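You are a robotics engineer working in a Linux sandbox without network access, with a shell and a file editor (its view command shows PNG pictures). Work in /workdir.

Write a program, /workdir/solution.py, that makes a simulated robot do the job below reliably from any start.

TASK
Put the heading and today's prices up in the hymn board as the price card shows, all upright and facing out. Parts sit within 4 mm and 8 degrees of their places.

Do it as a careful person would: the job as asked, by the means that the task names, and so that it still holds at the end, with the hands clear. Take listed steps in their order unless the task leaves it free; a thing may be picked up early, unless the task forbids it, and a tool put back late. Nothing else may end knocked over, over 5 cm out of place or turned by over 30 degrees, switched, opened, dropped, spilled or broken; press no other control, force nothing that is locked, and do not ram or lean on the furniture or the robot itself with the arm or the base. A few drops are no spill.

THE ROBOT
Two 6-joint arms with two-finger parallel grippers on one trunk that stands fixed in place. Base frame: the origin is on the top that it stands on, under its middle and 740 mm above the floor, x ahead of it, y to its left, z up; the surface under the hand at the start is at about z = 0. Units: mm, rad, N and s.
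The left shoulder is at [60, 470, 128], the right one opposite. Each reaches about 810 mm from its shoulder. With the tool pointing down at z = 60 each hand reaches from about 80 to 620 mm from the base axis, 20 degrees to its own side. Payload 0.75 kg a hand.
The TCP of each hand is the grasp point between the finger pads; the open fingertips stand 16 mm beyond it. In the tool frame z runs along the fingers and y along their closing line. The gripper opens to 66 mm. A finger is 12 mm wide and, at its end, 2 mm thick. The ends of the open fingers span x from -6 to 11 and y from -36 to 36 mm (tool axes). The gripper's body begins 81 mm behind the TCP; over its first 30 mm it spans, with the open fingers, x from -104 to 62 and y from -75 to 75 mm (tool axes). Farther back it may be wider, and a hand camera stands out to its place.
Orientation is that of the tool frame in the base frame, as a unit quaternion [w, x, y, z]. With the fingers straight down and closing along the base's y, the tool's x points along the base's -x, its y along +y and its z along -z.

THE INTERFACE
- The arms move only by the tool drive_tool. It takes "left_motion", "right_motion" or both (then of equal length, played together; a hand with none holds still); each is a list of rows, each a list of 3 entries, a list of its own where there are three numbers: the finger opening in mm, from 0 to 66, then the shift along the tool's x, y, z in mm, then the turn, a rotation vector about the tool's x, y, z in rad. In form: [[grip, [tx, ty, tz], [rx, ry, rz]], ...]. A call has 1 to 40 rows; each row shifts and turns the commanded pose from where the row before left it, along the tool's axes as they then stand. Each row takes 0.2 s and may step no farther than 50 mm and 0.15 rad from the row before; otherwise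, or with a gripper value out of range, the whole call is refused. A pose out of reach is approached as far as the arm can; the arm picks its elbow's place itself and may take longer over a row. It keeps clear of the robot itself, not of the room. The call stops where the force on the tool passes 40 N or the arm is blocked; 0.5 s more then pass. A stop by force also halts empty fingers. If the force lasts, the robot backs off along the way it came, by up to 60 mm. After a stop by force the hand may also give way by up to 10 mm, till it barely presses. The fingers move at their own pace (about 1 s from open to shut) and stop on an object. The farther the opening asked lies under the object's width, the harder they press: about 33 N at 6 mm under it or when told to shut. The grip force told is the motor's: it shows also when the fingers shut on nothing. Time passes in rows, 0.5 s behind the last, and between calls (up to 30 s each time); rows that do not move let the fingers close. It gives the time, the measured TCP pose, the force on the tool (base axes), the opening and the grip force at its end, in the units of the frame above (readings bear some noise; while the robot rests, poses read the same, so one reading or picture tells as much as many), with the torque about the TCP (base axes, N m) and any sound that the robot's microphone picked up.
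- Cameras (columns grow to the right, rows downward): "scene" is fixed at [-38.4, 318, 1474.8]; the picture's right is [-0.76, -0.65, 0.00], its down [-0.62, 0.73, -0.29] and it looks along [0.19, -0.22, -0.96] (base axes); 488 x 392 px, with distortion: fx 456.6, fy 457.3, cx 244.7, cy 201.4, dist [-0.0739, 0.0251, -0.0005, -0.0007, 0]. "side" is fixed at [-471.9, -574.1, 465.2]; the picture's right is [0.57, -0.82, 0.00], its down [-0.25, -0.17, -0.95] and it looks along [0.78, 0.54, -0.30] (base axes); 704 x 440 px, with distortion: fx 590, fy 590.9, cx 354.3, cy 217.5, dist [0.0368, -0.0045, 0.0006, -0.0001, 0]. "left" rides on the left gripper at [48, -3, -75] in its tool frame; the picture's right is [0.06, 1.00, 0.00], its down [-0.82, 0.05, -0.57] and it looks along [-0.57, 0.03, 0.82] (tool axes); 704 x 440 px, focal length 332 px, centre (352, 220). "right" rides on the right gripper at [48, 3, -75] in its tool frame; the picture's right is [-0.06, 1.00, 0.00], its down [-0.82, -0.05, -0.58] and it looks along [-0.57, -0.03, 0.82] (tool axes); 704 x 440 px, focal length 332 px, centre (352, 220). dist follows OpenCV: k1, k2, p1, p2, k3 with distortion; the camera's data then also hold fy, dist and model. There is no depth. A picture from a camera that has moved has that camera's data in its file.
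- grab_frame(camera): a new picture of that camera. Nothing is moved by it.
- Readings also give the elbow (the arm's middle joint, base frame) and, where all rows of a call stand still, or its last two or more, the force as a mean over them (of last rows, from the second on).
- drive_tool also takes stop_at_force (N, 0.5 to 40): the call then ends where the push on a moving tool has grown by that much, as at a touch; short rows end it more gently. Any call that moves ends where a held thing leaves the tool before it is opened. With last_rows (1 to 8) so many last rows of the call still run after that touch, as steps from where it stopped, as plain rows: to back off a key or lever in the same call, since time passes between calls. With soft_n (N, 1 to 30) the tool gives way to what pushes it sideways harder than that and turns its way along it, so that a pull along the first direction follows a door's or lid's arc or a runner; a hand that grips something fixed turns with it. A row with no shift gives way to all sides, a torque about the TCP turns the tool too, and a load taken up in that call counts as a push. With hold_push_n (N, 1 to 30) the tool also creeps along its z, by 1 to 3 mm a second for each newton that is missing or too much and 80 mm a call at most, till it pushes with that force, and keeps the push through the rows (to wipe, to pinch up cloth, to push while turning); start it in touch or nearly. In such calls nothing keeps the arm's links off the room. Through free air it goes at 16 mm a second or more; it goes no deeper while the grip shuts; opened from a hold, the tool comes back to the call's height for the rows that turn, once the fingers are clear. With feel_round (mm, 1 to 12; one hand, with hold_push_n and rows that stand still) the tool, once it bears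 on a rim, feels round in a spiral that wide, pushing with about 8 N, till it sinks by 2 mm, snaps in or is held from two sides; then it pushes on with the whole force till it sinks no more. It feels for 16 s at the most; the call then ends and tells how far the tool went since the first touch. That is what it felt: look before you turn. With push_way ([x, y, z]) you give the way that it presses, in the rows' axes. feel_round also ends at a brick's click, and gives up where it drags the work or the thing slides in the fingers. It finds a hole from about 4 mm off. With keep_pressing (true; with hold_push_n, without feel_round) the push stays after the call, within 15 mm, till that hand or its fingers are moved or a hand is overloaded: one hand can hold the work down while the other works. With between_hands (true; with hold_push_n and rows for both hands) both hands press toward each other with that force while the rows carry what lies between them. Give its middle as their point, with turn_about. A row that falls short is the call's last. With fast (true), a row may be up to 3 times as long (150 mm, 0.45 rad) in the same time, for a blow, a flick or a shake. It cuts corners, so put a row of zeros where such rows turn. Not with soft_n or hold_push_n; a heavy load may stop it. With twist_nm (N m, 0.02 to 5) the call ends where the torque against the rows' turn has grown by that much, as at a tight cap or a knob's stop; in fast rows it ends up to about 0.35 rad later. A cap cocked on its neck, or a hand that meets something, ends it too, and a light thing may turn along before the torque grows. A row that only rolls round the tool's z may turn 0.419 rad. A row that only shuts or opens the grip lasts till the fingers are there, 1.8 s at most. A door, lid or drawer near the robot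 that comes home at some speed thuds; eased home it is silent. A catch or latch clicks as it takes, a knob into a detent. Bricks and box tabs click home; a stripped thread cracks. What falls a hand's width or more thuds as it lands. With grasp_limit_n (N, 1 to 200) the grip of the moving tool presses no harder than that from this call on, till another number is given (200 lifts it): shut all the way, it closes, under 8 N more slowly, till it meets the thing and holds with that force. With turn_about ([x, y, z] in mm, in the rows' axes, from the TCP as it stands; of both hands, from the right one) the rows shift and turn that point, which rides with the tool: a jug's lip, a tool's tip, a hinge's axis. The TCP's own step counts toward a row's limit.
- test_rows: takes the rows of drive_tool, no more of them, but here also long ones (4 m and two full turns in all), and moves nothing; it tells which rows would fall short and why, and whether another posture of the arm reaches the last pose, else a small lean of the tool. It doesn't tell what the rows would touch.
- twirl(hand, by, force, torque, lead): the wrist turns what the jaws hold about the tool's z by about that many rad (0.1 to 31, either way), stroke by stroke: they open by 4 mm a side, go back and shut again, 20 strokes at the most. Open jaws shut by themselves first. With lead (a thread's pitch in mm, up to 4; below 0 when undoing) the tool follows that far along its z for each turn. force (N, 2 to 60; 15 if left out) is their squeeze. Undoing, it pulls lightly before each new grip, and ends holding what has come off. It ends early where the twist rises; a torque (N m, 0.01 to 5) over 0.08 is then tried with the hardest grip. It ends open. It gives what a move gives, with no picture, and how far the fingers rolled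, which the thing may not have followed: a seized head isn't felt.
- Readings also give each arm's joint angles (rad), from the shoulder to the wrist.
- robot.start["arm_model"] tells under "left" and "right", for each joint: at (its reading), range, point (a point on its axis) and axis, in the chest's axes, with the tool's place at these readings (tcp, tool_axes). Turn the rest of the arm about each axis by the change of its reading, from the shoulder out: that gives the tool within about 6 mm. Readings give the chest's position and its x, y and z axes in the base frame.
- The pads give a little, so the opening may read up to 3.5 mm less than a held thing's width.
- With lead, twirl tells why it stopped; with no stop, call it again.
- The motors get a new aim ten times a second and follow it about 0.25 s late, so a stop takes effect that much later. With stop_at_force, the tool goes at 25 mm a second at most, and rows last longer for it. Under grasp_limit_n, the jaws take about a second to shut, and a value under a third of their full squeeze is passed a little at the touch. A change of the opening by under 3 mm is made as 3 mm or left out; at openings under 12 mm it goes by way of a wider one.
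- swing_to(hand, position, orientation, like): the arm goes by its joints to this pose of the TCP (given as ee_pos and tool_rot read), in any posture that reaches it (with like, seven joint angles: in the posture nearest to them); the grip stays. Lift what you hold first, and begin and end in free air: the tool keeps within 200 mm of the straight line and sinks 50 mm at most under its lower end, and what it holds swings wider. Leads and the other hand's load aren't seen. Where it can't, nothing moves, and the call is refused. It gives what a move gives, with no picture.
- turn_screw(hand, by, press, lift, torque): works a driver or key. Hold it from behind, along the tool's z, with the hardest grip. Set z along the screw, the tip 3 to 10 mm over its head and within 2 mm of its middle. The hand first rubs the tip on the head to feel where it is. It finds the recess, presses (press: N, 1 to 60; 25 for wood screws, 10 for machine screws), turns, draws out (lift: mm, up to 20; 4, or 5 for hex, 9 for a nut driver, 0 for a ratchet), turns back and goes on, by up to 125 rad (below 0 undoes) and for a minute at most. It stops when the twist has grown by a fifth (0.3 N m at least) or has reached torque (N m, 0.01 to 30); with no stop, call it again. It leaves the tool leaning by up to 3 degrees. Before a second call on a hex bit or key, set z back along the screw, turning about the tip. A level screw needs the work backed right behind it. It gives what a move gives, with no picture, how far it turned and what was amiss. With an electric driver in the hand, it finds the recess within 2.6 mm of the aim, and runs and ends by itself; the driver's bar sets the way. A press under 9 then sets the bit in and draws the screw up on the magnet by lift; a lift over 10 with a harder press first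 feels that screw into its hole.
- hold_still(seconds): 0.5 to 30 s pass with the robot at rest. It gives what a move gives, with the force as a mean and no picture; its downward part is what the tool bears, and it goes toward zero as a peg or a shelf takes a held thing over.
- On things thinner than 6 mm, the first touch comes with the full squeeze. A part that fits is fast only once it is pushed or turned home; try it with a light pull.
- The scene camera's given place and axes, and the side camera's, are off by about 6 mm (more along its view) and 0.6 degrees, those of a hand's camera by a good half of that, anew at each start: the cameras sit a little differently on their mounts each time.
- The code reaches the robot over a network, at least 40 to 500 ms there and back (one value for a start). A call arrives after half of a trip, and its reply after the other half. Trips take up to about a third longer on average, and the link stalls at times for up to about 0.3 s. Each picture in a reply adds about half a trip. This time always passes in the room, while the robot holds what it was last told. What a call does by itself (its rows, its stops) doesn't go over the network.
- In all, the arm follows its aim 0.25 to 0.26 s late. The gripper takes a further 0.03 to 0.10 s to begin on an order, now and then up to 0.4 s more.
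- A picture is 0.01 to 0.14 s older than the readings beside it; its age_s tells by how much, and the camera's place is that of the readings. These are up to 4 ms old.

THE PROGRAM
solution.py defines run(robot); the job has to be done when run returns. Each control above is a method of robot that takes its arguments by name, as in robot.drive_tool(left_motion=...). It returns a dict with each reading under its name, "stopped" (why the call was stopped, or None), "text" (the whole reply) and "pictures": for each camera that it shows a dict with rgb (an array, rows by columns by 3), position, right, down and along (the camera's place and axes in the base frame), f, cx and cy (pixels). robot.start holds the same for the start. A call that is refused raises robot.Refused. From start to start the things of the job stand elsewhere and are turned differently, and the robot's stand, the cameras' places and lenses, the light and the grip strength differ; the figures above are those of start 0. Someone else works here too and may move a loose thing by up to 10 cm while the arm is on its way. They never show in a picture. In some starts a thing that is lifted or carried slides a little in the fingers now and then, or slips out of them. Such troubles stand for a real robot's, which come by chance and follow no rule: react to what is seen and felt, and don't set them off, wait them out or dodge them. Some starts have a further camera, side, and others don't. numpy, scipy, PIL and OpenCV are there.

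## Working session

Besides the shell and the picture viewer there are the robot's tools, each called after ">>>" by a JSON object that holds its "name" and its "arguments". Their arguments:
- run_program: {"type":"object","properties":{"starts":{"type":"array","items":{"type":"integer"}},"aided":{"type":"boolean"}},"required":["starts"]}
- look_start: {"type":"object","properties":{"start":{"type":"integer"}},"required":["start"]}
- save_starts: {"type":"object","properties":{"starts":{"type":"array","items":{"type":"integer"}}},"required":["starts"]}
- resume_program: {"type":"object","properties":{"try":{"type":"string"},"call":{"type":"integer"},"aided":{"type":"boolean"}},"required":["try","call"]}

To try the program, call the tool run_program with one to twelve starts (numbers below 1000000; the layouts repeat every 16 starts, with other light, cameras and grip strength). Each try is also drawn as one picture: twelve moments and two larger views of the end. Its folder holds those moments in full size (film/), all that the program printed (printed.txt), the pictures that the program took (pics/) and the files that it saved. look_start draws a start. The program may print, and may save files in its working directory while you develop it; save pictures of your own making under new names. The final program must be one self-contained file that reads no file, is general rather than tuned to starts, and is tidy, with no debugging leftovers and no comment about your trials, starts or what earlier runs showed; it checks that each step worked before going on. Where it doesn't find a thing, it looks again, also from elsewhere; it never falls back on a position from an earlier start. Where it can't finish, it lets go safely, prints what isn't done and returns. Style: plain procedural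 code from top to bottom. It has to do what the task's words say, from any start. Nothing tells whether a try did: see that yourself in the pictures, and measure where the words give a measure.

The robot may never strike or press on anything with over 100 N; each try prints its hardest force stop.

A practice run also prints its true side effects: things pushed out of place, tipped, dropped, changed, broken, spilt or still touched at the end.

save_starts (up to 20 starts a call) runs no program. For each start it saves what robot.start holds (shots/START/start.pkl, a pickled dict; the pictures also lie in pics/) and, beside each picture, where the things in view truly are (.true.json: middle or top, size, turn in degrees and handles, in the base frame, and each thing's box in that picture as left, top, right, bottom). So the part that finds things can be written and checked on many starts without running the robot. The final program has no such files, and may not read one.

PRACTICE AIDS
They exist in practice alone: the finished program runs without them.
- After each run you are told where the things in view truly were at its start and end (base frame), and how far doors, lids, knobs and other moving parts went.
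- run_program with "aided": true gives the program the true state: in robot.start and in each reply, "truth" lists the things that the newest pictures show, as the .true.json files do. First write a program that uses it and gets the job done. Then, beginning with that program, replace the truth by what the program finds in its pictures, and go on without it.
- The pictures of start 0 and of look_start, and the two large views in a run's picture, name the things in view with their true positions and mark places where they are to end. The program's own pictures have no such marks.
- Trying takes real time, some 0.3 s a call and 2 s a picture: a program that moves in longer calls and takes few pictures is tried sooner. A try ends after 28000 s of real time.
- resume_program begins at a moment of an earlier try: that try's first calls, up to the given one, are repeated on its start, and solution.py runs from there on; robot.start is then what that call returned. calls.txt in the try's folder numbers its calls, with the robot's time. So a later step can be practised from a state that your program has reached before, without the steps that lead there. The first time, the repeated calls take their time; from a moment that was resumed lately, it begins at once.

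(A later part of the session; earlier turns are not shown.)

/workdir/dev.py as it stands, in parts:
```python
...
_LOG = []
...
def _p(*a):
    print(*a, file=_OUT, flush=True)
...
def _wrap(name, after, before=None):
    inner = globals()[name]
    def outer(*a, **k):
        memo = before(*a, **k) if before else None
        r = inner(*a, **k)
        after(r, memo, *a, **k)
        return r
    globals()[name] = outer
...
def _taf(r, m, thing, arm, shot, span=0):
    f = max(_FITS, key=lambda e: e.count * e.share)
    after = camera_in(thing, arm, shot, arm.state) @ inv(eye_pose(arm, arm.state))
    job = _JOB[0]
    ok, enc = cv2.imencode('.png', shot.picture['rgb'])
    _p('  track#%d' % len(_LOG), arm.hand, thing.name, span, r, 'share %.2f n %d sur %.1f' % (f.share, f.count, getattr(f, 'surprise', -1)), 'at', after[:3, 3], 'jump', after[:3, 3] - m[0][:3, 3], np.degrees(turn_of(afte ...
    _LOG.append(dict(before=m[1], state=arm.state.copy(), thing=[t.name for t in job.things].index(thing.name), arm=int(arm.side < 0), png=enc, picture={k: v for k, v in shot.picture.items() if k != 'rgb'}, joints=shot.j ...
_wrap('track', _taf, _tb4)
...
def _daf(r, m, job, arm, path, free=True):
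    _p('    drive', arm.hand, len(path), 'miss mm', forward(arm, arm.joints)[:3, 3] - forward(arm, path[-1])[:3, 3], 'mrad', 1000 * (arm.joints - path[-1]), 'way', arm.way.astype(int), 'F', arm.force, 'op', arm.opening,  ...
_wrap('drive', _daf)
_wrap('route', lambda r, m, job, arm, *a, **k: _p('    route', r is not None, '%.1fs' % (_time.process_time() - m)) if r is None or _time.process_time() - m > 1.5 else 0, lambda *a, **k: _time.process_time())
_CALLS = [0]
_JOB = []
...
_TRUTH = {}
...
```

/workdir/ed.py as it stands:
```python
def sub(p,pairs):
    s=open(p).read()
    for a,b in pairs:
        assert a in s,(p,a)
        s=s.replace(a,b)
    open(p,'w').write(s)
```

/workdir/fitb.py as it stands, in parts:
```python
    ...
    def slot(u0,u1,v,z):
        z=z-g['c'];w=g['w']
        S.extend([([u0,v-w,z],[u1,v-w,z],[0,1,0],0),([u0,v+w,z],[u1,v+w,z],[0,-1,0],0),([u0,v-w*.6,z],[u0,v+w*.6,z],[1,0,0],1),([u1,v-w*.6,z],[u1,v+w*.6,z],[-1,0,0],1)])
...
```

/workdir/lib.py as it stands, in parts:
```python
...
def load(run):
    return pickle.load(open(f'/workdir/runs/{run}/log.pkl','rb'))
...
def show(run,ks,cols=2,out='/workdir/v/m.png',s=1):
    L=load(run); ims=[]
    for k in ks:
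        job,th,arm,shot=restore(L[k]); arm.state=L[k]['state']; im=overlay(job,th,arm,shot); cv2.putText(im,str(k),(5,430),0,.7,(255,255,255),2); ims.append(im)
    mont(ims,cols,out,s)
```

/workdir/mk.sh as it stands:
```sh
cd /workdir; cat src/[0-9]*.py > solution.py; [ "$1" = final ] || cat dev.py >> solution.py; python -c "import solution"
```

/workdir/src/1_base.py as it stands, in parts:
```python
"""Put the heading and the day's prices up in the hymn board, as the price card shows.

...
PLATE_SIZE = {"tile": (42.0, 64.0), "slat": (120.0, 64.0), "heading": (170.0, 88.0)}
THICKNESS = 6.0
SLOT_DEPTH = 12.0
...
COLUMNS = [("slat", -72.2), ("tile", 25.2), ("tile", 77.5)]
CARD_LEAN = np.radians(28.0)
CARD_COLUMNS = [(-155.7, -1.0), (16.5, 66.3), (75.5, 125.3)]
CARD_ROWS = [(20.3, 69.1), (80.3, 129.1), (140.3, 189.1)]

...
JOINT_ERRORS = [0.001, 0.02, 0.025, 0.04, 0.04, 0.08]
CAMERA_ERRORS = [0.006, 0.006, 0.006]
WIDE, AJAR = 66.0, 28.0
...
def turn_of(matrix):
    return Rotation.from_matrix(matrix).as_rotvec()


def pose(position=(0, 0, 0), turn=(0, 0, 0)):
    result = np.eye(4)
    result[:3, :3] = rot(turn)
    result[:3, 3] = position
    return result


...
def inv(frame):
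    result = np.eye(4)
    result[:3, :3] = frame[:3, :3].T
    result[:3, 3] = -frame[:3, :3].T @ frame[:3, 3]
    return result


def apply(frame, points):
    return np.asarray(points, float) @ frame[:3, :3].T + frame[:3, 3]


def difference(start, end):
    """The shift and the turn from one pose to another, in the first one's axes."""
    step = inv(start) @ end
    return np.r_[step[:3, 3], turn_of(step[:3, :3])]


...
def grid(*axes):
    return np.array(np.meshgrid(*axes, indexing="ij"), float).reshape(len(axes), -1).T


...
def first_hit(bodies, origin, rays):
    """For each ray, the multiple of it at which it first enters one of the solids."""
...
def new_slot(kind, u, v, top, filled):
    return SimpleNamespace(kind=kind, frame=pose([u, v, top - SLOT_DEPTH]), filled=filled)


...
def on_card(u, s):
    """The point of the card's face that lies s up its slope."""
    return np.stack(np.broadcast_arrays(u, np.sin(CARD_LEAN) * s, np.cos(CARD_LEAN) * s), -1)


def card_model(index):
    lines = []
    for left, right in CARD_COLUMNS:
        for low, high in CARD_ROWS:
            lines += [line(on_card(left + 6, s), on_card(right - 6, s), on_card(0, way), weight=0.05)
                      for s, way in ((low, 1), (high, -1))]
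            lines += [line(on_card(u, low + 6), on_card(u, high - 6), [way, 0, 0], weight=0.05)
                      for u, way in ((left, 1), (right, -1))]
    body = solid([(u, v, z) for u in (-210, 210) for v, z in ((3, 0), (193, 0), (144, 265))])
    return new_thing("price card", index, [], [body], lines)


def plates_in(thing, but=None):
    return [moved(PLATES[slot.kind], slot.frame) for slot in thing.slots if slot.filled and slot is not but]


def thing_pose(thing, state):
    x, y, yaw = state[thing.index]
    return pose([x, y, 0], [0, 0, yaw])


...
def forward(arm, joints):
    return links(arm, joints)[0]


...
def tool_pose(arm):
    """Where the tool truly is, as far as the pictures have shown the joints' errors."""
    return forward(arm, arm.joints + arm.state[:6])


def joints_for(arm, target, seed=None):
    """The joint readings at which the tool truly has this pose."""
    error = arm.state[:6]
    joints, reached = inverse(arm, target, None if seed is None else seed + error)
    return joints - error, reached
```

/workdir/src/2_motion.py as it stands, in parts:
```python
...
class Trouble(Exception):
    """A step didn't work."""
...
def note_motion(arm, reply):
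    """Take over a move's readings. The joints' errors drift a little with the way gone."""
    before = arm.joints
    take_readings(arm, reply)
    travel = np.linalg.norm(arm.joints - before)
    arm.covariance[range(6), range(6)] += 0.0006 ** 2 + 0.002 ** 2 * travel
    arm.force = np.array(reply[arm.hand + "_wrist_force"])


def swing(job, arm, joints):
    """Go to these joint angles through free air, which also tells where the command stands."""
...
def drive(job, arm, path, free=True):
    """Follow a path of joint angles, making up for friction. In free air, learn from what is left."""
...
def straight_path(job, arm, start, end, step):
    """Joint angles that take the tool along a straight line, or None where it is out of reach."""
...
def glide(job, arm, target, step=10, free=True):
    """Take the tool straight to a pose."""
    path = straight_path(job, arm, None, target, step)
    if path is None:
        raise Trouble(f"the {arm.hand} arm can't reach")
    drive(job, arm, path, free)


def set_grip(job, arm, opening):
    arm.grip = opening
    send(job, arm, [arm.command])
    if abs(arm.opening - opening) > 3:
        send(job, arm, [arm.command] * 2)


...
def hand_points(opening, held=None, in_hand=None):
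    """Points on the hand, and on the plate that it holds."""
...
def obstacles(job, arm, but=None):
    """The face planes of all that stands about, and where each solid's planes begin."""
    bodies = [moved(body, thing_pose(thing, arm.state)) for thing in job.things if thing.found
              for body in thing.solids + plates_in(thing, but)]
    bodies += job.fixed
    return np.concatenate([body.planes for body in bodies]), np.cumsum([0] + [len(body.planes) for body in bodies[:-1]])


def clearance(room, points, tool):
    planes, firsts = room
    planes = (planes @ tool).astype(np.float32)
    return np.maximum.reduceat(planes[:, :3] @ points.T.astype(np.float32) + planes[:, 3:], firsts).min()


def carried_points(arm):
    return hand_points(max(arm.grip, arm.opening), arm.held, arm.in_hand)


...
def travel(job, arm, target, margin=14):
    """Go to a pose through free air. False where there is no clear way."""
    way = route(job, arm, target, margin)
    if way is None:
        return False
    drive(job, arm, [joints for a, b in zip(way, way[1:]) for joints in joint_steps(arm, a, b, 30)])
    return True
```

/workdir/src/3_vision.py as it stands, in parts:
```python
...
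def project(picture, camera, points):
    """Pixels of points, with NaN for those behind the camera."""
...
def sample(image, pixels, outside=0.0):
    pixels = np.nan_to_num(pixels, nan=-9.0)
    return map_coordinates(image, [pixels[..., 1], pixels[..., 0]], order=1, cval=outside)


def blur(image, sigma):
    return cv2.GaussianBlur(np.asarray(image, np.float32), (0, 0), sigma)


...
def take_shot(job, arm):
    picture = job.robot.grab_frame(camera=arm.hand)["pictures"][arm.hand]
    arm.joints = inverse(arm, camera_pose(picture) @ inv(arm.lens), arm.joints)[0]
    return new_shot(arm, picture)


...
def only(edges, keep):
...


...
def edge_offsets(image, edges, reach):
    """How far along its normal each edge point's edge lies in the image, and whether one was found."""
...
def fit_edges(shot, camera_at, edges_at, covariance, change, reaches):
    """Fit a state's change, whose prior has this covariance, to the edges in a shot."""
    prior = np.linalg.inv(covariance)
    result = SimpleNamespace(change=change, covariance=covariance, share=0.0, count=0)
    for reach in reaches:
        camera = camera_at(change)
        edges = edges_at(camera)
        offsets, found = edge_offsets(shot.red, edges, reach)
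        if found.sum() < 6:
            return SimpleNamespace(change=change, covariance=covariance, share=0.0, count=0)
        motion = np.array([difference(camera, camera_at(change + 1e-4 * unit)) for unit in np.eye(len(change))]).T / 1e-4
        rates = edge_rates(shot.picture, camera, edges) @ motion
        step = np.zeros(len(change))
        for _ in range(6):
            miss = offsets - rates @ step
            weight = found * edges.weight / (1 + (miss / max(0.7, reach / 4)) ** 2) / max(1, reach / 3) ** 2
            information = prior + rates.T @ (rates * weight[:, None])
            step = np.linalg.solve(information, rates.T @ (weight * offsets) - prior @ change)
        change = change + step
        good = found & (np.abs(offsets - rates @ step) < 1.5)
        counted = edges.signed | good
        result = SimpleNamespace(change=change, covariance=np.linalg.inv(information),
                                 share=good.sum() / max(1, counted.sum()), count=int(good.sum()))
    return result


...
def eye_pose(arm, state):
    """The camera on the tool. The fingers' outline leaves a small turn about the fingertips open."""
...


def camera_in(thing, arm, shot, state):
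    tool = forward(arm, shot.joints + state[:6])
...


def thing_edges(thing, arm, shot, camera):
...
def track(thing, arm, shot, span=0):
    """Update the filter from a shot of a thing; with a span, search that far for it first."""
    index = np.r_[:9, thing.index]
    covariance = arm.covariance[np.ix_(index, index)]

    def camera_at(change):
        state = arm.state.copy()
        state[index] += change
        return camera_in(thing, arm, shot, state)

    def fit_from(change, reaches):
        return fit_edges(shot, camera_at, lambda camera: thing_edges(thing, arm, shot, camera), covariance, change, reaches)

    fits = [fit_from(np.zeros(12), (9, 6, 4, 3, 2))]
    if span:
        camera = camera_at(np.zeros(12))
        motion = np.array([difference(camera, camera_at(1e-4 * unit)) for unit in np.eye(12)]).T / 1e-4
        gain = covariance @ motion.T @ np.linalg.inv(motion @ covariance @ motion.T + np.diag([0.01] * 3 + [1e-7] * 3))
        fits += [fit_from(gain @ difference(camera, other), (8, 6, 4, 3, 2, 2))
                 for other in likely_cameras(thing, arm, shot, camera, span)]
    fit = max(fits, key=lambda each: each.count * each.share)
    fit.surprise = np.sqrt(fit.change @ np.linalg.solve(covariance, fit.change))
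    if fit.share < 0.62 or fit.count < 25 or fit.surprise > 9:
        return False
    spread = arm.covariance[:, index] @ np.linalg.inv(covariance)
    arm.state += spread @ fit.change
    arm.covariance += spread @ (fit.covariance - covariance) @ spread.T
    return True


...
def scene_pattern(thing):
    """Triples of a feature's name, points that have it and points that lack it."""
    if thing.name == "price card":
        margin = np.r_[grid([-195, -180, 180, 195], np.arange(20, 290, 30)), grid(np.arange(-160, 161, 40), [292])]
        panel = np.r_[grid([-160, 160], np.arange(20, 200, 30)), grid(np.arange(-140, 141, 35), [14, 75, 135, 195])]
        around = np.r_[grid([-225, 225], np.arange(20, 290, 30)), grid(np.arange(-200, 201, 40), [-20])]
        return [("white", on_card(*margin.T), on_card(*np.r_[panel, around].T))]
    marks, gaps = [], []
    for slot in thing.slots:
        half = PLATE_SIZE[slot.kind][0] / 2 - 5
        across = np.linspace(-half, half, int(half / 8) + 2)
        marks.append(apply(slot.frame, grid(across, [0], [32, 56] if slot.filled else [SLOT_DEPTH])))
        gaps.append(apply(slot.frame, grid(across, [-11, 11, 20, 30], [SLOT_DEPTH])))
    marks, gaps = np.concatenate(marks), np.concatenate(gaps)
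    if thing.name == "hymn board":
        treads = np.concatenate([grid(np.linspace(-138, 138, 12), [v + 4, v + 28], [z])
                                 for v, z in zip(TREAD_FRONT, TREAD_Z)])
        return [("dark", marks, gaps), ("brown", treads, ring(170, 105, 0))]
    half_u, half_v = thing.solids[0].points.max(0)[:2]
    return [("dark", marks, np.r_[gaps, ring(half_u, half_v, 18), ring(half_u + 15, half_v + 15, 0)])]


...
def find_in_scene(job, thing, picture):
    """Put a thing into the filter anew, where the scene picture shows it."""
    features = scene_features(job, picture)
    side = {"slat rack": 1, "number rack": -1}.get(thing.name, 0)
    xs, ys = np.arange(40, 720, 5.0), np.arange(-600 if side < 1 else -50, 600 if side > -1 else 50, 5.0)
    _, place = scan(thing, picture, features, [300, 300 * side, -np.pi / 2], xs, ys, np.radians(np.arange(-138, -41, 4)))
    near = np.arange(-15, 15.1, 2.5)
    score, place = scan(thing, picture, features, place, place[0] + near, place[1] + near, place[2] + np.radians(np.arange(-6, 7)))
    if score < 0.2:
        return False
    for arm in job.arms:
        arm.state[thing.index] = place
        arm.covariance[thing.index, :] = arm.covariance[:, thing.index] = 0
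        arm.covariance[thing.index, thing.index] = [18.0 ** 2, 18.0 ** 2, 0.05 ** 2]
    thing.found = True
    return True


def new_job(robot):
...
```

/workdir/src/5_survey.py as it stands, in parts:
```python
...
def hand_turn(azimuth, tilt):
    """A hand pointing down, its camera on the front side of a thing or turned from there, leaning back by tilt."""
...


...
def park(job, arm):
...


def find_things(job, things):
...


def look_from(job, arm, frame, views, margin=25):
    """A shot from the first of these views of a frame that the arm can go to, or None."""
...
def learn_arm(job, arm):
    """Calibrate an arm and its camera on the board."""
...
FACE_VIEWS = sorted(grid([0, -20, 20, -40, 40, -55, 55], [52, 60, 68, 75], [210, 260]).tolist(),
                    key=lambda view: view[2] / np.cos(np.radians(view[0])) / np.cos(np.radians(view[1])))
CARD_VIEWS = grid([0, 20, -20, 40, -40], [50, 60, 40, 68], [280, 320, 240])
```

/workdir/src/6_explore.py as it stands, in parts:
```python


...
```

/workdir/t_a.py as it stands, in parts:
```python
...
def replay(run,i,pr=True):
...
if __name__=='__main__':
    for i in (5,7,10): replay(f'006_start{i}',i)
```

```bash
cd /workdir; python - <<'E'
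from ed import sub
sub('src/3_vision.py',[('''        offsets, found = edge_offsets(shot.red, edges, reach)
''','''        offsets, found = edge_offsets(shot.red, edges, reach)
        found &= edges.signed | (reach < 6)
'''),
('''        counted = edges.signed | good
''','''        share = edges.weight @ good / (edges.weight @ (edges.signed | good) + 1e-6)
'''),
('''        result = SimpleNamespace(change=change, covariance=np.linalg.inv(information),
                                 share=good.sum() / max(1, counted.sum()), count=int(good.sum()))
''','''        result = SimpleNamespace(change=change, covariance=np.linalg.inv(information), share=share, count=good.sum())
'''),
('(9, 6, 4, 3, 2))]','(12, 8, 5, 3, 2))]'),('(8, 6, 4, 3, 2, 2))','(18, 13, 9, 5, 3, 2))'),
('''    fit = max(fits, key=lambda each: each.count * each.share)
    fit.surprise = np.sqrt(fit.change @ np.linalg.solve(covariance, fit.change))
    if fit.share < 0.62 or fit.count < 25 or fit.surprise > 9:
        return False
''','''    fits = [fit for fit in fits if fit.share > 0.8 and fit.count > 25 and fit.surprise < 6]
    if not fits:
        return False
    fit = max(fits, key=lambda fit: fit.count * fit.share ** 3)
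'''),
('''share=0.0, count=0)
    for reach''','''share=0.0, count=0)
    for reach'''),
('''    result = SimpleNamespace(change=change, covariance=covariance, share=0.0, count=0)
''',''),
('''            return SimpleNamespace(change=change, covariance=covariance, share=0.0, count=0)''','''            return SimpleNamespace(change=change, covariance=covariance, share=0.0, count=0, surprise=0.0)'''),
('''        good = found & (np.abs(offsets - rates @ step) < 1.5)
        share = edges.weight @ good / (edges.weight @ (edges.signed | good) + 1e-6)
        result = SimpleNamespace(change=change, covariance=np.linalg.inv(information), share=share, count=good.sum())
    return result
''','''    good = found & (np.abs(offsets - rates @ step) < 1.5)
    return SimpleNamespace(change=change, covariance=np.linalg.inv(information), count=good.sum(),
                           share=edges.weight @ good / (edges.weight @ (edges.signed | good) + 1e-6),
                           surprise=np.sqrt(change @ prior @ change))
'''),
])
sub('src/2_motion.py',[('0.0006 ** 2 + 0.002 ** 2 * travel','0.0006 ** 2 + np.square(JOINT_DRIFT) * travel')])
sub('src/1_base.py',[('CAMERA_ERRORS =','JOINT_DRIFT = [0.002, 0.002, 0.002, 0.004, 0.003, 0.004]\nCAMERA_ERRORS =')])
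E
cat > t_card.py <<'E'
from t_a import *
from scipy.optimize import least_squares
V=[]
for n,i in enumerate((5,7,10)):
    R=replay(f'006_start{i}',i,i==7)
    arm=R[-1][1]
    for th,arm,shot,cam in R:
        if th.name=='number rack': st=None
    # state before the card
    L=load(f'006_start{i}'); 
    import copy
    _L=load; import t_a; t_a.load=lambda r:[l for l in _L(r) if l['thing']!=3]; R2=replay(f'006_start{i}',i,False); t_a.load=_L; a2=R2[-1][1]
    for th,arm,shot,cam in R:
        if th.name=='price card':
            FITS.clear(); a3=copy.deepcopy(a2); track(th,a3,shot,60); f=max(FITS,key=lambda e:e.count*e.share); st=a3.state.copy(); st=a2.state.copy(); st[np.r_[:9,th.index]]+=f.change
            cam=camera_in(th,arm,shot,st); e=thing_edges(th,arm,shot,cam); off,fd=edge_offsets(shot.red,e,4); e.pixels=e.pixels+off[:,None]*e.normals; e=only(e,fd)
            V.append((n,shot,forward(a2,shot.joints+a2.state[:6])@eye_pose(a2,a2.state),e,st[th.index]))
def res(x):
    o=[]; lean,s0,sp,sh,us,uh=x[:6]
    for k,(n,shot,C,e,pl) in enumerate(V):
        u=e.points[:,0]; s=np.hypot(e.points[:,1],e.points[:,2]); row=np.clip(np.round((s-44.7)/60),0,2); ds=s-44.7-60*row
        c=np.array(CARD_COLUMNS).mean(1); col=np.where(u<8,0,np.where(u<71,1,2)); du=u-c[col]; w=np.diff(CARD_COLUMNS)[col,0]/2
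        s=s0+sp*row+ds*sh/24.4; u=c[col]*us+du*(w*us+uh)/w
        P=np.c_[u,np.sin(lean)*s,np.cos(lean)*s]; p=x[6+3*n:9+3*n]
        px=project(shot.picture,C@pose(x[15+3*k:18+3*k]),apply(pose([*p[:2],0],[0,0,p[2]]),P)); o.append(((px-e.pixels)*e.normals).sum(1))
    return np.r_[np.concatenate(o),x[15:]*3]
x0=np.r_[CARD_LEAN,44.7,60,24.4,1,0,np.concatenate([V[3*n][4] for n in range(3)]),np.zeros(27)]
r=least_squares(res,x0,loss='soft_l1',f_scale=.5); np.set_printoptions(precision=3); print(np.degrees(r.x[0]),r.x[1:6],np.median(abs(r.fun)),r.x[15:])
E
python t_card.py | grep -v '^l'
```

```text
True 0.9999999761904769 [-0.02 -0.   -0.16]
True 0.9285714064625856 [ 0.02 -0.02 -0.  ]
True 0.9999999761904769 [-0.  -0.  -0.2]
True 0.9285714064625856 [ 0. -0. -0.]
True 0.9761904529478465 [ 0.   0.  -0.1]
True 0.9047618832199552 [ 0.   0.  -0.2]
r hymn 1 1.00 1028 sur 2.0 [  0.5 -15.7   8. ] [-0.  -0.3 -0.1  2.8 -2.4  3.1 -0.  -0.1  0. ] [7.9 6.8 0.3] [ 1.1 -0.1  1.5  0.2  1.4 -0.6]
r hymn 1 1.00 1043 sur 0.6 [-0.3  0.7 -1.2] [ 0.  -0.6  0.2  3.  -2.4  2.6 -0.  -0.   0. ] [5.  5.6 0.8] [ 1.6 -0.4  1.9 -0.3  1.1  0.6]
r hymn 1 1.00 1042 sur 0.4 [-0.1  0.1 -0.1] [-0.  -0.5  0.2  3.  -2.4  2.6 -0.  -0.1  0. ] [5.3 5.6 0.7] [ 1.3 -0.3  1.9  0.1  1.  -0.2]
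r hymn 1 1.00 948 sur 0.9 [0.8 0.4 0.2] [-0.1 -0.6  0.2  3.  -2.3  2.5 -0.1 -0.1  0. ] [4.8 5.7 0.8] [ 1.   0.   1.4  0.3  1.4 -0.9]
r numb 1 0.99 273 sur 0.7 [11.8 -3.3 -0.1] [-0.1 -0.6  0.2  3.1 -2.2  2.4 -0.1 -0.1  0. ] [3.8 2.7 1. ] [ 1.3 -0.1  2.  -0.4  1.4  1.8]
r numb 1 0.99 388 sur 0.6 [ 0.  -0.3 -0. ] [-0.1 -0.5  0.2  3.1 -2.2  2.5 -0.  -0.1  0. ] [3.9 2.9 1. ] [ 1.5 -0.1  2.  -0.4  1.4  1.9]
r numb 1 0.98 351 sur 1.3 [ 0.4 -0.4  0.2] [-0.1 -0.4  0.   3.1 -2.1  2.7 -0.  -0.1  0. ] [4.  3.3 0.9] [ 1.7 -0.   1.9 -0.4  1.5  2.1]
r pric 0 0.79 311 sur 1.7 [0. 0. 0.] [-0.1 -0.4  0.   3.1 -2.1  2.7 -0.  -0.1  0. ] [ 6.  -2.8  0. ] [ 0.6 -0.3  2.1 -0.2  1.1  0.3]
r pric 0 0.75 342 sur 1.9 [0. 0. 0.] [-0.1 -0.4  0.   3.1 -2.1  2.7 -0.  -0.1  0. ] [ 6.  -2.8  0. ] [ 0.5 -0.3  1.8 -0.2  1.3  0.3]
r pric 0 0.62 257 sur 1.4 [0. 0. 0.] [-0.1 -0.4  0.   3.1 -2.1  2.7 -0.  -0.1  0. ] [ 6.  -2.8  0. ] [ 0.5 -0.2  1.5 -0.2  1.4  0.2]
True 0.9761904529478465 [ 0.   0.  -0.1]
True 0.9047618832199552 [ 0.   0.  -0.2]
True 0.9999999761904769 [ 0.  -0.  -0.1]
True 0.9999999761904769 [ 0.   0.  -0.2]
True 0.9999999761904769 [ 0.  -0.  -0.1]
True 0.9999999761904769 [ 0.   0.  -0.2]
30.074727571374538 [51.835 59.921 24.791  0.996  0.427] 0.15770169592143857 [-0.659  0.942 -0.09   0.034  0.43  -0.069  0.263  0.154 -0.168  0.278 -0.476 -0.012 -0.044 -0.74   0.406 -0.156 -1.053  0.885  0.272  0.019 -0.076  0.008  0.007 -0.04  -0.332  0.034  0.076]
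```

```bash
cd /workdir; python - <<'E'
from ed import sub
sub('src/1_base.py',[('np.radians(28.0)','np.radians(30.0)'),('[(-155.7, -1.0), (16.5, 66.3), (75.5, 125.3)]','[(-155.5, -0.5), (16.0, 66.4), (74.8, 125.2)]'),
('[(20.3, 69.1), (80.3, 129.1), (140.3, 189.1)]','[(27.0, 76.6), (87.0, 136.6), (147.0, 196.6)]'),('((3, 0), (193, 0), (144, 265))','((2, 0), (195, 0), (155, 265))')])
sub('src/3_vision.py',[('np.arange(20, 200, 30)), grid(np.arange(-140, 141, 35), [14, 75, 135, 195])','np.arange(27, 210, 30)), grid(np.arange(-140, 141, 35), [21, 82, 142, 202])')])
E
cat > src/4_reading.py <<'E'


# ---------------------------------------------------------------- reading the card and the plates

def writing(shot, camera, points, hidden_by=()):
    """The light writing on a dark face, given as a grid of points, cropped to its bounds; None where it doesn't show."""
    pixels = project(shot.picture, camera, points)
    eye = camera[:3, 3]
    covered = first_hit(hidden_by, eye, points.reshape(-1, 3) - eye).reshape(points.shape[:2]) < 1
    if (sample(shot.free, pixels) < 0.9).mean() + covered.mean() > 0.04:
        return None
    grey = np.where(covered, 0, sample(blur(shot.picture["rgb"].mean(2), 0.6), pixels))
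    dark, light = np.percentile(grey, [35, 98])
    ink = np.clip((grey - dark) / max(light - dark, 12) * 1.6 - 0.3, 0, 1)
    _, labels, stats, _ = cv2.connectedComponentsWithStats(np.uint8(ink > 0.4))
    strokes = np.isin(labels, 1 + np.flatnonzero(stats[1:, cv2.CC_STAT_HEIGHT] > 0.15 * len(ink)))
    if strokes.mean() < 0.02:
        return None
    left, top, width, height = cv2.boundingRect(np.uint8(strokes))
    return ink[top:top + height, left:left + width]


def face_writing(rack, slot, arm, shot):
    half = PLATE_SIZE[slot.kind][0] / 2 - (1.5 if slot.kind == "slat" else 4)
    top = 58 if slot.kind == "slat" else 62
    points = np.stack(np.broadcast_arrays(np.arange(-half, half, 0.5), -THICKNESS / 2, np.arange(top, 16, -0.5)[:, None]), -1)
    return writing(shot, camera_in(rack, arm, shot, arm.state), apply(slot.frame, points), plates_in(rack, slot))


def cell_writing(card, row, column, arm, shot):
    (left, right), (low, high) = CARD_COLUMNS[column], CARD_ROWS[row]
    points = on_card(np.arange(left + 4, right - 4, 0.5), np.arange(high - 3, low + 3, -0.5)[:, None])
    return writing(shot, camera_in(card, arm, shot, arm.state), points)


def unlikeness(one, other, width):
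    """How much two writings differ, with their columns free to stretch a little."""
    columns = []
    for ink in (one, other):
        image = blur(cv2.resize(np.float32(ink), (width, 20), interpolation=cv2.INTER_AREA), 1.0)
        columns.append((image - image.mean()).T / image.std())
    cost = ((columns[0][:, None] - columns[1][None]) ** 2).mean(2)
    total = np.full((width + 1, width + 1), np.inf)
    total[0, 0] = 0
    for i in range(width):
        for j in range(max(0, i - width // 12), min(width, i + width // 12 + 1)):
            total[i + 1, j + 1] = cost[i, j] + min(total[i, j], total[i, j + 1] + 0.2, total[i + 1, j] + 0.2)
    return total[-1, -1] / width
E
cat > t_r.py <<'E'
from t_a import *
def cost(R):
    n={1:0,2:0,3:0}; F={'slat':[],'tile':[]}; C={'slat':[],'tile':[]}
    for th,arm,shot,cam in R:
        k=['hymn board','slat rack','number rack','price card'].index(th.name)
        if k==0: continue
        j=n[k]; n[k]+=1
        globals()['camera_in']=0; face_writing.__globals__['camera_in']=lambda *a:cam
        if k==3:
            for c in range(3): C['tile' if c else 'slat'].append(cell_writing(th,j,c,arm,shot))
        else:
            for sl in ([th.slots[4-j]] if k==1 else th.slots[6-3*j:9-3*j]):
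                if sl.kind!='heading': F[sl.kind].append(face_writing(th,sl,arm,shot))
    return F,C
ci=camera_in; RR=[replay(f'006_start{i}',i,False) for i in (5,7,10)]
np.set_printoptions(precision=2); rows=[]
for R in RR:
    F,C=cost(R)
    for kind,w in (('slat',96),('tile',18)):
        print(np.array([[unlikeness(a,b,w) if a is not None and b is not None else -1 for b in F[kind]] for a in C[kind]]))
    rows.append(np.hstack([cv2.resize(np.float32(a if a is not None else np.zeros((2,2))),(96 if k=='slat' else 30,40)) for D in (F,C) for k in D for a in D[k]]))
cv2.imwrite('v/m.png',np.vstack(rows)*255)
E
python t_r.py | grep -v True
```

```text
[[1.85 0.47 1.49 1.45]
 [1.59 1.13 1.2  0.53]
 [0.17 1.89 1.44 1.76]]
[[0.77 1.1  2.71 0.03 0.68 2.6  1.03 2.   1.3 ]
 [1.3  0.04 1.85 1.1  1.53 1.87 0.03 0.78 1.  ]
 [0.9  0.96 1.77 1.36 0.71 1.94 0.95 1.05 0.02]
 [1.3  0.04 1.82 1.14 1.55 1.85 0.03 0.74 1.  ]
 [0.03 1.11 1.74 0.77 0.67 2.16 1.04 0.94 0.88]
 [0.62 1.55 2.12 0.69 0.03 2.48 1.5  1.74 0.73]]
[[2.   0.39 1.46 1.4 ]
 [1.6  1.1  1.12 0.48]
 [0.22 1.93 1.46 1.8 ]]
[[0.71 1.04 2.77 0.02 0.71 2.57 0.98 1.9  1.29]
 [1.03 0.08 1.91 0.93 1.5  1.92 0.03 0.77 0.93]
 [0.9  0.94 1.72 1.26 0.7  1.91 0.96 1.05 0.01]
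 [1.04 0.08 1.93 0.92 1.49 1.9  0.03 0.78 0.92]
 [0.06 1.15 1.79 0.7  0.57 2.11 1.11 0.92 0.82]
 [0.64 1.53 2.04 0.66 0.04 2.37 1.47 1.59 0.74]]
[[1.94 0.3  1.39 1.26]
 [1.55 1.08 1.09 0.49]
 [0.19 1.91 1.4  1.83]]
[[ 0.73  1.08  2.7   0.02  0.73  2.63  1.03  2.   -1.  ]
 [ 1.09  0.03  1.85  1.03  1.47  1.89  0.03  0.8  -1.  ]
 [ 0.84  0.98  1.75  1.27  0.71  2.04  0.95  1.02 -1.  ]
 [ 1.02  0.02  1.9   0.95  1.42  1.93  0.02  0.83 -1.  ]
 [ 0.02  1.08  1.77  0.7   0.62  2.2   1.05  0.96 -1.  ]
 [ 0.62  1.54  2.14  0.67  0.04  2.51  1.48  1.71 -1.  ]][ WARN:0@23.111] global loadsave.cpp:1063 imwrite_ Unsupported depth image for selected encoder is fallbacked to CV_8U.
```

View /workdir/v/m.png

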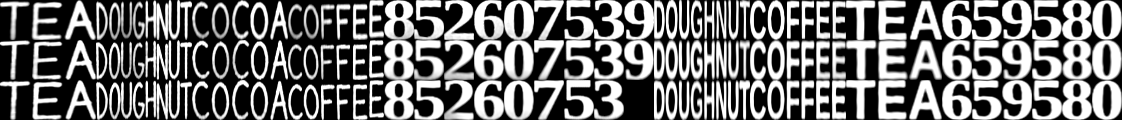

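```bash
cd /workdir; rm src/6_explore.py; python - <<'E'
from ed import sub
sub('src/1_base.py',[('filled=filled)','filled=filled, writing=None)')])
E
cat >> src/5_survey.py <<'E'


def locate(job, thing, arm, shot):
    """Follow a thing in a shot, and search for it if it isn't where it was."""
    if shot is None:
        return False
    if track(thing, arm, shot, 60 if arm.covariance[thing.index[0], thing.index[0]] > 300 else 0):
        return True
    return False


def read_rack(job, arm, rack):
    """Look at the faces of the plates in a rack, row by row from the back."""
    plates = [slot for slot in rack.slots if slot.kind != "heading"]
    for slot in sorted(plates, key=lambda slot: (-slot.frame[1, 3], abs(slot.frame[0, 3]))):
        for attempt in range(4):
            if slot.writing is not None:
                break
            frame = thing_pose(rack, arm.state) @ slot.frame @ pose([0, 0, 38])
            shot = look_from(job, arm, frame, FACE_VIEWS[attempt * 4:])
            if locate(job, rack, arm, shot):
                for other in plates:
                    if other.writing is None and other.frame[1, 3] == slot.frame[1, 3]:
                        other.writing = face_writing(rack, other, arm, shot)


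def read_card(job, arm):
    """Note with each of the board's price slots what the card shows for it."""
    for row, (low, high) in enumerate(CARD_ROWS):
        slots = job.board.slots[3 * row:3 * row + 3]
        for attempt in range(4):
            frame = thing_pose(job.card, arm.state) @ pose(on_card(-15, (low + high) / 2 + 20))
            shot = look_from(job, arm, frame, CARD_VIEWS[attempt * 4:])
            if locate(job, job.card, arm, shot):
                for column, slot in enumerate(slots):
                    slot.writing = cell_writing(job.card, row, column, arm, shot)
            if all(slot.writing is not None for slot in slots):
                break
        else:
            raise Trouble("the price card can't be read")


def match_plates(job, rack, kind):
    """Pairs of a plate in the rack and its slot in the board, from the lowest row up."""
    sources = [slot for slot in rack.slots if slot.kind == kind and slot.writing is not None]
    slots = [slot for slot in job.board.slots if slot.kind == kind]
    width, limit = (96, 0.85) if kind == "slat" else (18, 0.4)
    cost = np.array([[unlikeness(slot.writing, source.writing, width) for source in sources] for slot in slots])
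    return [(sources[j], slots[i]) for i, j in zip(*linear_sum_assignment(cost)) if cost[i, j] < limit]
E
cat > src/6_task.py <<'E'


# ---------------------------------------------------------------- taking and placing plates

def slot_pose(arm, thing, slot, up=0.0):
    return thing_pose(thing, arm.state) @ slot.frame @ pose([0, 0, up])


def grasp_of(arm, kind, tilt):
    """The tool's pose on a plate that it holds by the top edge."""
    return pose([0, 0, PLATE_SIZE[kind][1] - (18 if kind == "heading" else 12)]) @ hand_turn(-arm.side * 90, tilt)


def choose_grasp(job, arm, rack, source, slot):
    """The grasp whose lean leaves the most room, both at the rack and at the board."""
    room, points = obstacles(job, arm, source), hand_points(AJAR)
    best, most = None, 0
    for tilt in range(-10, 50, 5):
        grasp = grasp_of(arm, source.kind, tilt)
        tools = [slot_pose(arm, rack, source, up) @ grasp for up in (-2, 35, 75)]
        tools += [slot_pose(arm, job.board, slot, up) @ grasp for up in (-2, 20, 45)]
        if all(joints_for(arm, tool)[1] for tool in tools):
            worth = min(14, *(clearance(room, points, tool) for tool in tools)) - abs(tilt - 5) / 20
            if worth > most:
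                best, most = grasp, worth
    if best is None:
        raise Trouble("it is out of reach")
    return best


def miss_of(arm, target, points):
    """How far these points of the tool lie beside where they would at the target."""
    return np.linalg.norm((apply(tool_pose(arm), points) - apply(target, points))[:, :2], axis=1).max()


def settle(job, arm, target, points, tolerance):
    for _ in range(6):
        glide(job, arm, target)
        if miss_of(arm, target, points) < tolerance:
            break


def pick(job, arm, rack, source, grasp):
    """Take a plate out of its slot."""
    if not travel(job, arm, slot_pose(arm, rack, source, 62) @ grasp):
        raise Trouble("there is no way to it")
    if not locate(job, rack, arm, take_shot(job, arm)):
        raise Trouble("its rack doesn't show")
    set_grip(job, arm, AJAR)
    glide(job, arm, slot_pose(arm, rack, source, 35) @ grasp)
    settle(job, arm, slot_pose(arm, rack, source) @ grasp, np.zeros((1, 3)), 1.0)
    locate(job, rack, arm, take_shot(job, arm))
    set_grip(job, arm, 0)
    if not 1.5 < arm.opening < 9:
        raise Trouble("the fingers didn't get it")
    shift = difference(grasp, inv(slot_pose(arm, rack, source)) @ tool_pose(arm))
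    arm.held, arm.in_hand = source.kind, inv(grasp @ pose(shift[:3] * [1, 0, 1], shift[3:] * [0, 1, 0]))
    source.filled = False
    start = tool_pose(arm)
    drive(job, arm, straight_path(job, arm, None, pose([0, 0, 18]) @ start, 4), False)
    glide(job, arm, pose([0, 0, 40]) @ start)


def place(job, arm, slot):
    """Lower the held plate into a slot of the board."""
    def over(up, along=0.0):
        return slot_pose(arm, job.board, slot) @ pose([along, 0, SLOT_DEPTH + up]) @ inv(arm.in_hand)

    room, points = obstacles(job, arm), carried_points(arm)
    for up, along in ((58, 50), (45, 35), (30, 25), (20, 0)):
        target = over(up, -arm.side * along)
        if clearance(room, points, target) > 12 and travel(job, arm, target):
            break
    else:
        raise Trouble("there is no way to its slot")
    if not locate(job, job.board, arm, take_shot(job, arm)):
        raise Trouble("the board doesn't show")
    if not travel(job, arm, over(16), 8):
        raise Trouble("there is no way to its slot")
    locate(job, job.board, arm, take_shot(job, arm))
    corners = apply(arm.in_hand, grid([-PLATE_SIZE[slot.kind][0] / 2, PLATE_SIZE[slot.kind][0] / 2], [0], [0]))
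    glide(job, arm, over(8))
    settle(job, arm, over(3), corners, 0.8)
    glide(job, arm, over(-SLOT_DEPTH - 3), 3, False)
    height = (inv(slot_pose(arm, job.board, slot)) @ tool_pose(arm) @ arm.in_hand)[2, 3]
    if height > 4:
        raise Trouble("it didn't go into its slot")
    glide(job, arm, over(-SLOT_DEPTH), 3, False)
    set_grip(job, arm, AJAR)
    slot.filled, arm.held = True, None
    glide(job, arm, over(25))
    set_grip(job, arm, WIDE)
    locate(job, job.board, arm, take_shot(job, arm))


def run(robot):
    job = new_job(robot)
    left, right = job.arms
    for arm in job.arms:
        swing(job, arm, joints_for(arm, pose([0, 0, 35]) @ arm.read, arm.joints)[0])
    find_things(job, [job.board, job.card])
    for arm in job.arms:
        park(job, arm)
    find_things(job, job.things)
    learn_arm(job, right)
    read_card(job, right)
    for arm, rack, kind in ((right, job.tiles, "tile"), (left, job.slats, "slat")):
        if arm is left:
            learn_arm(job, arm)
        read_rack(job, arm, rack)
        pairs = match_plates(job, rack, kind)
        if arm is left:
            pairs.append((rack.slots[-1], job.board.slots[-1]))
        for source, slot in pairs:
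            pick(job, arm, rack, source, choose_grasp(job, arm, rack, source, slot))
            place(job, arm, slot)
        park(job, arm)
E
python - <<'E'
from ed import sub
sub('dev.py',[('_CALLS = [0]','''_wrap('choose_grasp', lambda r, m, job, arm, rack, source, slot: _p('== PLATE', source.kind, source.frame[:2, 3], '->', slot.frame[:3, 3], 'tilt %.0f' % np.degrees(np.arccos(-r[2, 2])), 'call', _CALLS[0]))
def _truth_rel(job, arm):
    T = _TRUTH.get('now') or []
    b = [t for t in T if t['name'] == 'hymn board']
    if b: _TRUTH['board'] = b[0]
    b = _TRUTH.get('board')
    if not b or not arm.held: return ''
    B = pose([*b['centre'][:2], 0], [0, 0, np.radians(b['yaw'])])
    est = inv(thing_pose(job.board, arm.state)) @ tool_pose(arm) @ arm.in_hand @ pose([0, 0, PLATE_SIZE[arm.held][1] / 2])
    c = [(np.linalg.norm(apply(inv(B), t['centre']) - est[:3, 3]), k) for k, t in enumerate(T)]
    d, k = min(c)
    return 'HELD %s true-est %s yaw %.0f tilt %s' % (T[k]['name'], apply(inv(B), T[k]['centre']) - est[:3, 3], T[k]['yaw'] - b['yaw'] - np.degrees(turn_of(est[:3, :3])[2]), T[k].get('tilt')) if d < 25 else 'HELD not seen'
_CALLS = [0]'''),
("    _LOG.append(dict(before","    if arm.held: _p('   ', _truth_rel(job, arm))\n    _LOG.append(dict(before"),
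("    f = max(_FITS, key=lambda e: e.count * e.share)","    f = max(_FITS, key=lambda e: e.count * e.share ** 3)"),
("'call', _CALLS[0])\n_wrap('drive'","'call', _CALLS[0])\n_wrap('drive'"),
])
E
sh mk.sh
```

```text
(no output)
```

>>> {"name": "run_program", "arguments": {"starts": [0], "aided": true}}

```text
start 0: the program ran to its end; ended at 220 s after 115 calls; force stops 0; side effects: none; picture: runs/007_start0/film.png
truly, at the start (base frame, mm): hymn board middle [247.0, 48.0, 111.0], turned -90.0 degrees; heading board middle [422.0, 335.0, 50.0], turned -116.0 degrees; tea slat middle [377.0, 358.0, 38.0], turned -116.0 degrees; number eight tile middle [297.0, -199.0, 38.0], turned -75.0 degrees; number zero tile middle [254.0, -272.0, 38.0], turned -75.0 degrees; coffee slat middle [243.0, 424.0, 38.0], turned -116.0 degrees; number nine tile middle [211.0, -345.0, 38.0], turned -75.0 degrees; number five tile middle [312.0, -257.0, 38.0], turned -75.0 degrees; doughnut slat middle [332.0, 380.0, 38.0], turned -116.0 degrees; number six tile middle [239.0, -214.0, 38.0], turned -75.0 degrees; number five tile middle [181.0, -229.0, 38.0], turned -75.0 degrees; number two tile middle [327.0, -315.0, 38.0], turned -75.0 degrees; number seven tile middle [269.0, -330.0, 38.0], turned -75.0 degrees; number three tile middle [196.0, -287.0, 38.0], turned -75.0 degrees; number rack middle [254.0, -272.0, 9.0], turned -75.0 degrees; price card middle [546.0, -310.0, 133.0], turned -108.0 degrees
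truly, at the end (base frame, mm): hymn board middle [247.0, 48.0, 111.0], turned -90.0 degrees; heading board middle [422.0, 335.0, 50.0], turned -116.0 degrees; tea slat middle [377.0, 358.0, 38.0], turned -116.0 degrees; number eight tile middle [295.0, -200.0, 38.0], turned -76.0 degrees; number zero tile middle [251.0, -273.0, 38.0], turned -76.0 degrees; coffee slat middle [243.0, 424.0, 38.0], turned -116.0 degrees; number nine tile middle [221.0, 22.0, 96.0], turned -90.0 degrees; number five tile middle [221.0, -30.0, 96.0], turned -90.0 degrees; doughnut slat middle [332.0, 380.0, 38.0], turned -116.0 degrees; number six tile middle [172.0, 23.0, 44.0], turned -89.0 degrees; number five tile middle [172.0, -30.0, 44.0], turned -90.0 degrees; number rack middle [251.0, -273.0, 9.0], turned -76.0 degrees; number two tile middle [325.0, -316.0, 38.0], turned -75.0 degrees; number three tile middle [193.0, -288.0, 38.0], turned -76.0 degrees; number seven tile middle [266.0, -331.0, 38.0], turned -75.0 degrees; price card middle [546.0, -310.0, 133.0], turned -108.0 degrees
Traceback (most recent call last):
  File "solution.py", line 1166, in run
    _run(_Robot(robot))
    ~~~~^^^^^^^^^^^^^^^
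  File "solution.py", line 1091, in run
    pick(job, arm, rack, source, choose_grasp(job, arm, rack, source, slot))
    ~~~~^^^^^^^^^^^^^^^^^^^^^^^^^^^^^^^^^^^^^^^^^^^^^^^^^^^^^^^^^^^^^^^^^^^^
  File "solution.py", line 1024, in pick
    raise Trouble("its rack doesn't show")
<run_path>.Trouble: its rack doesn't show
```

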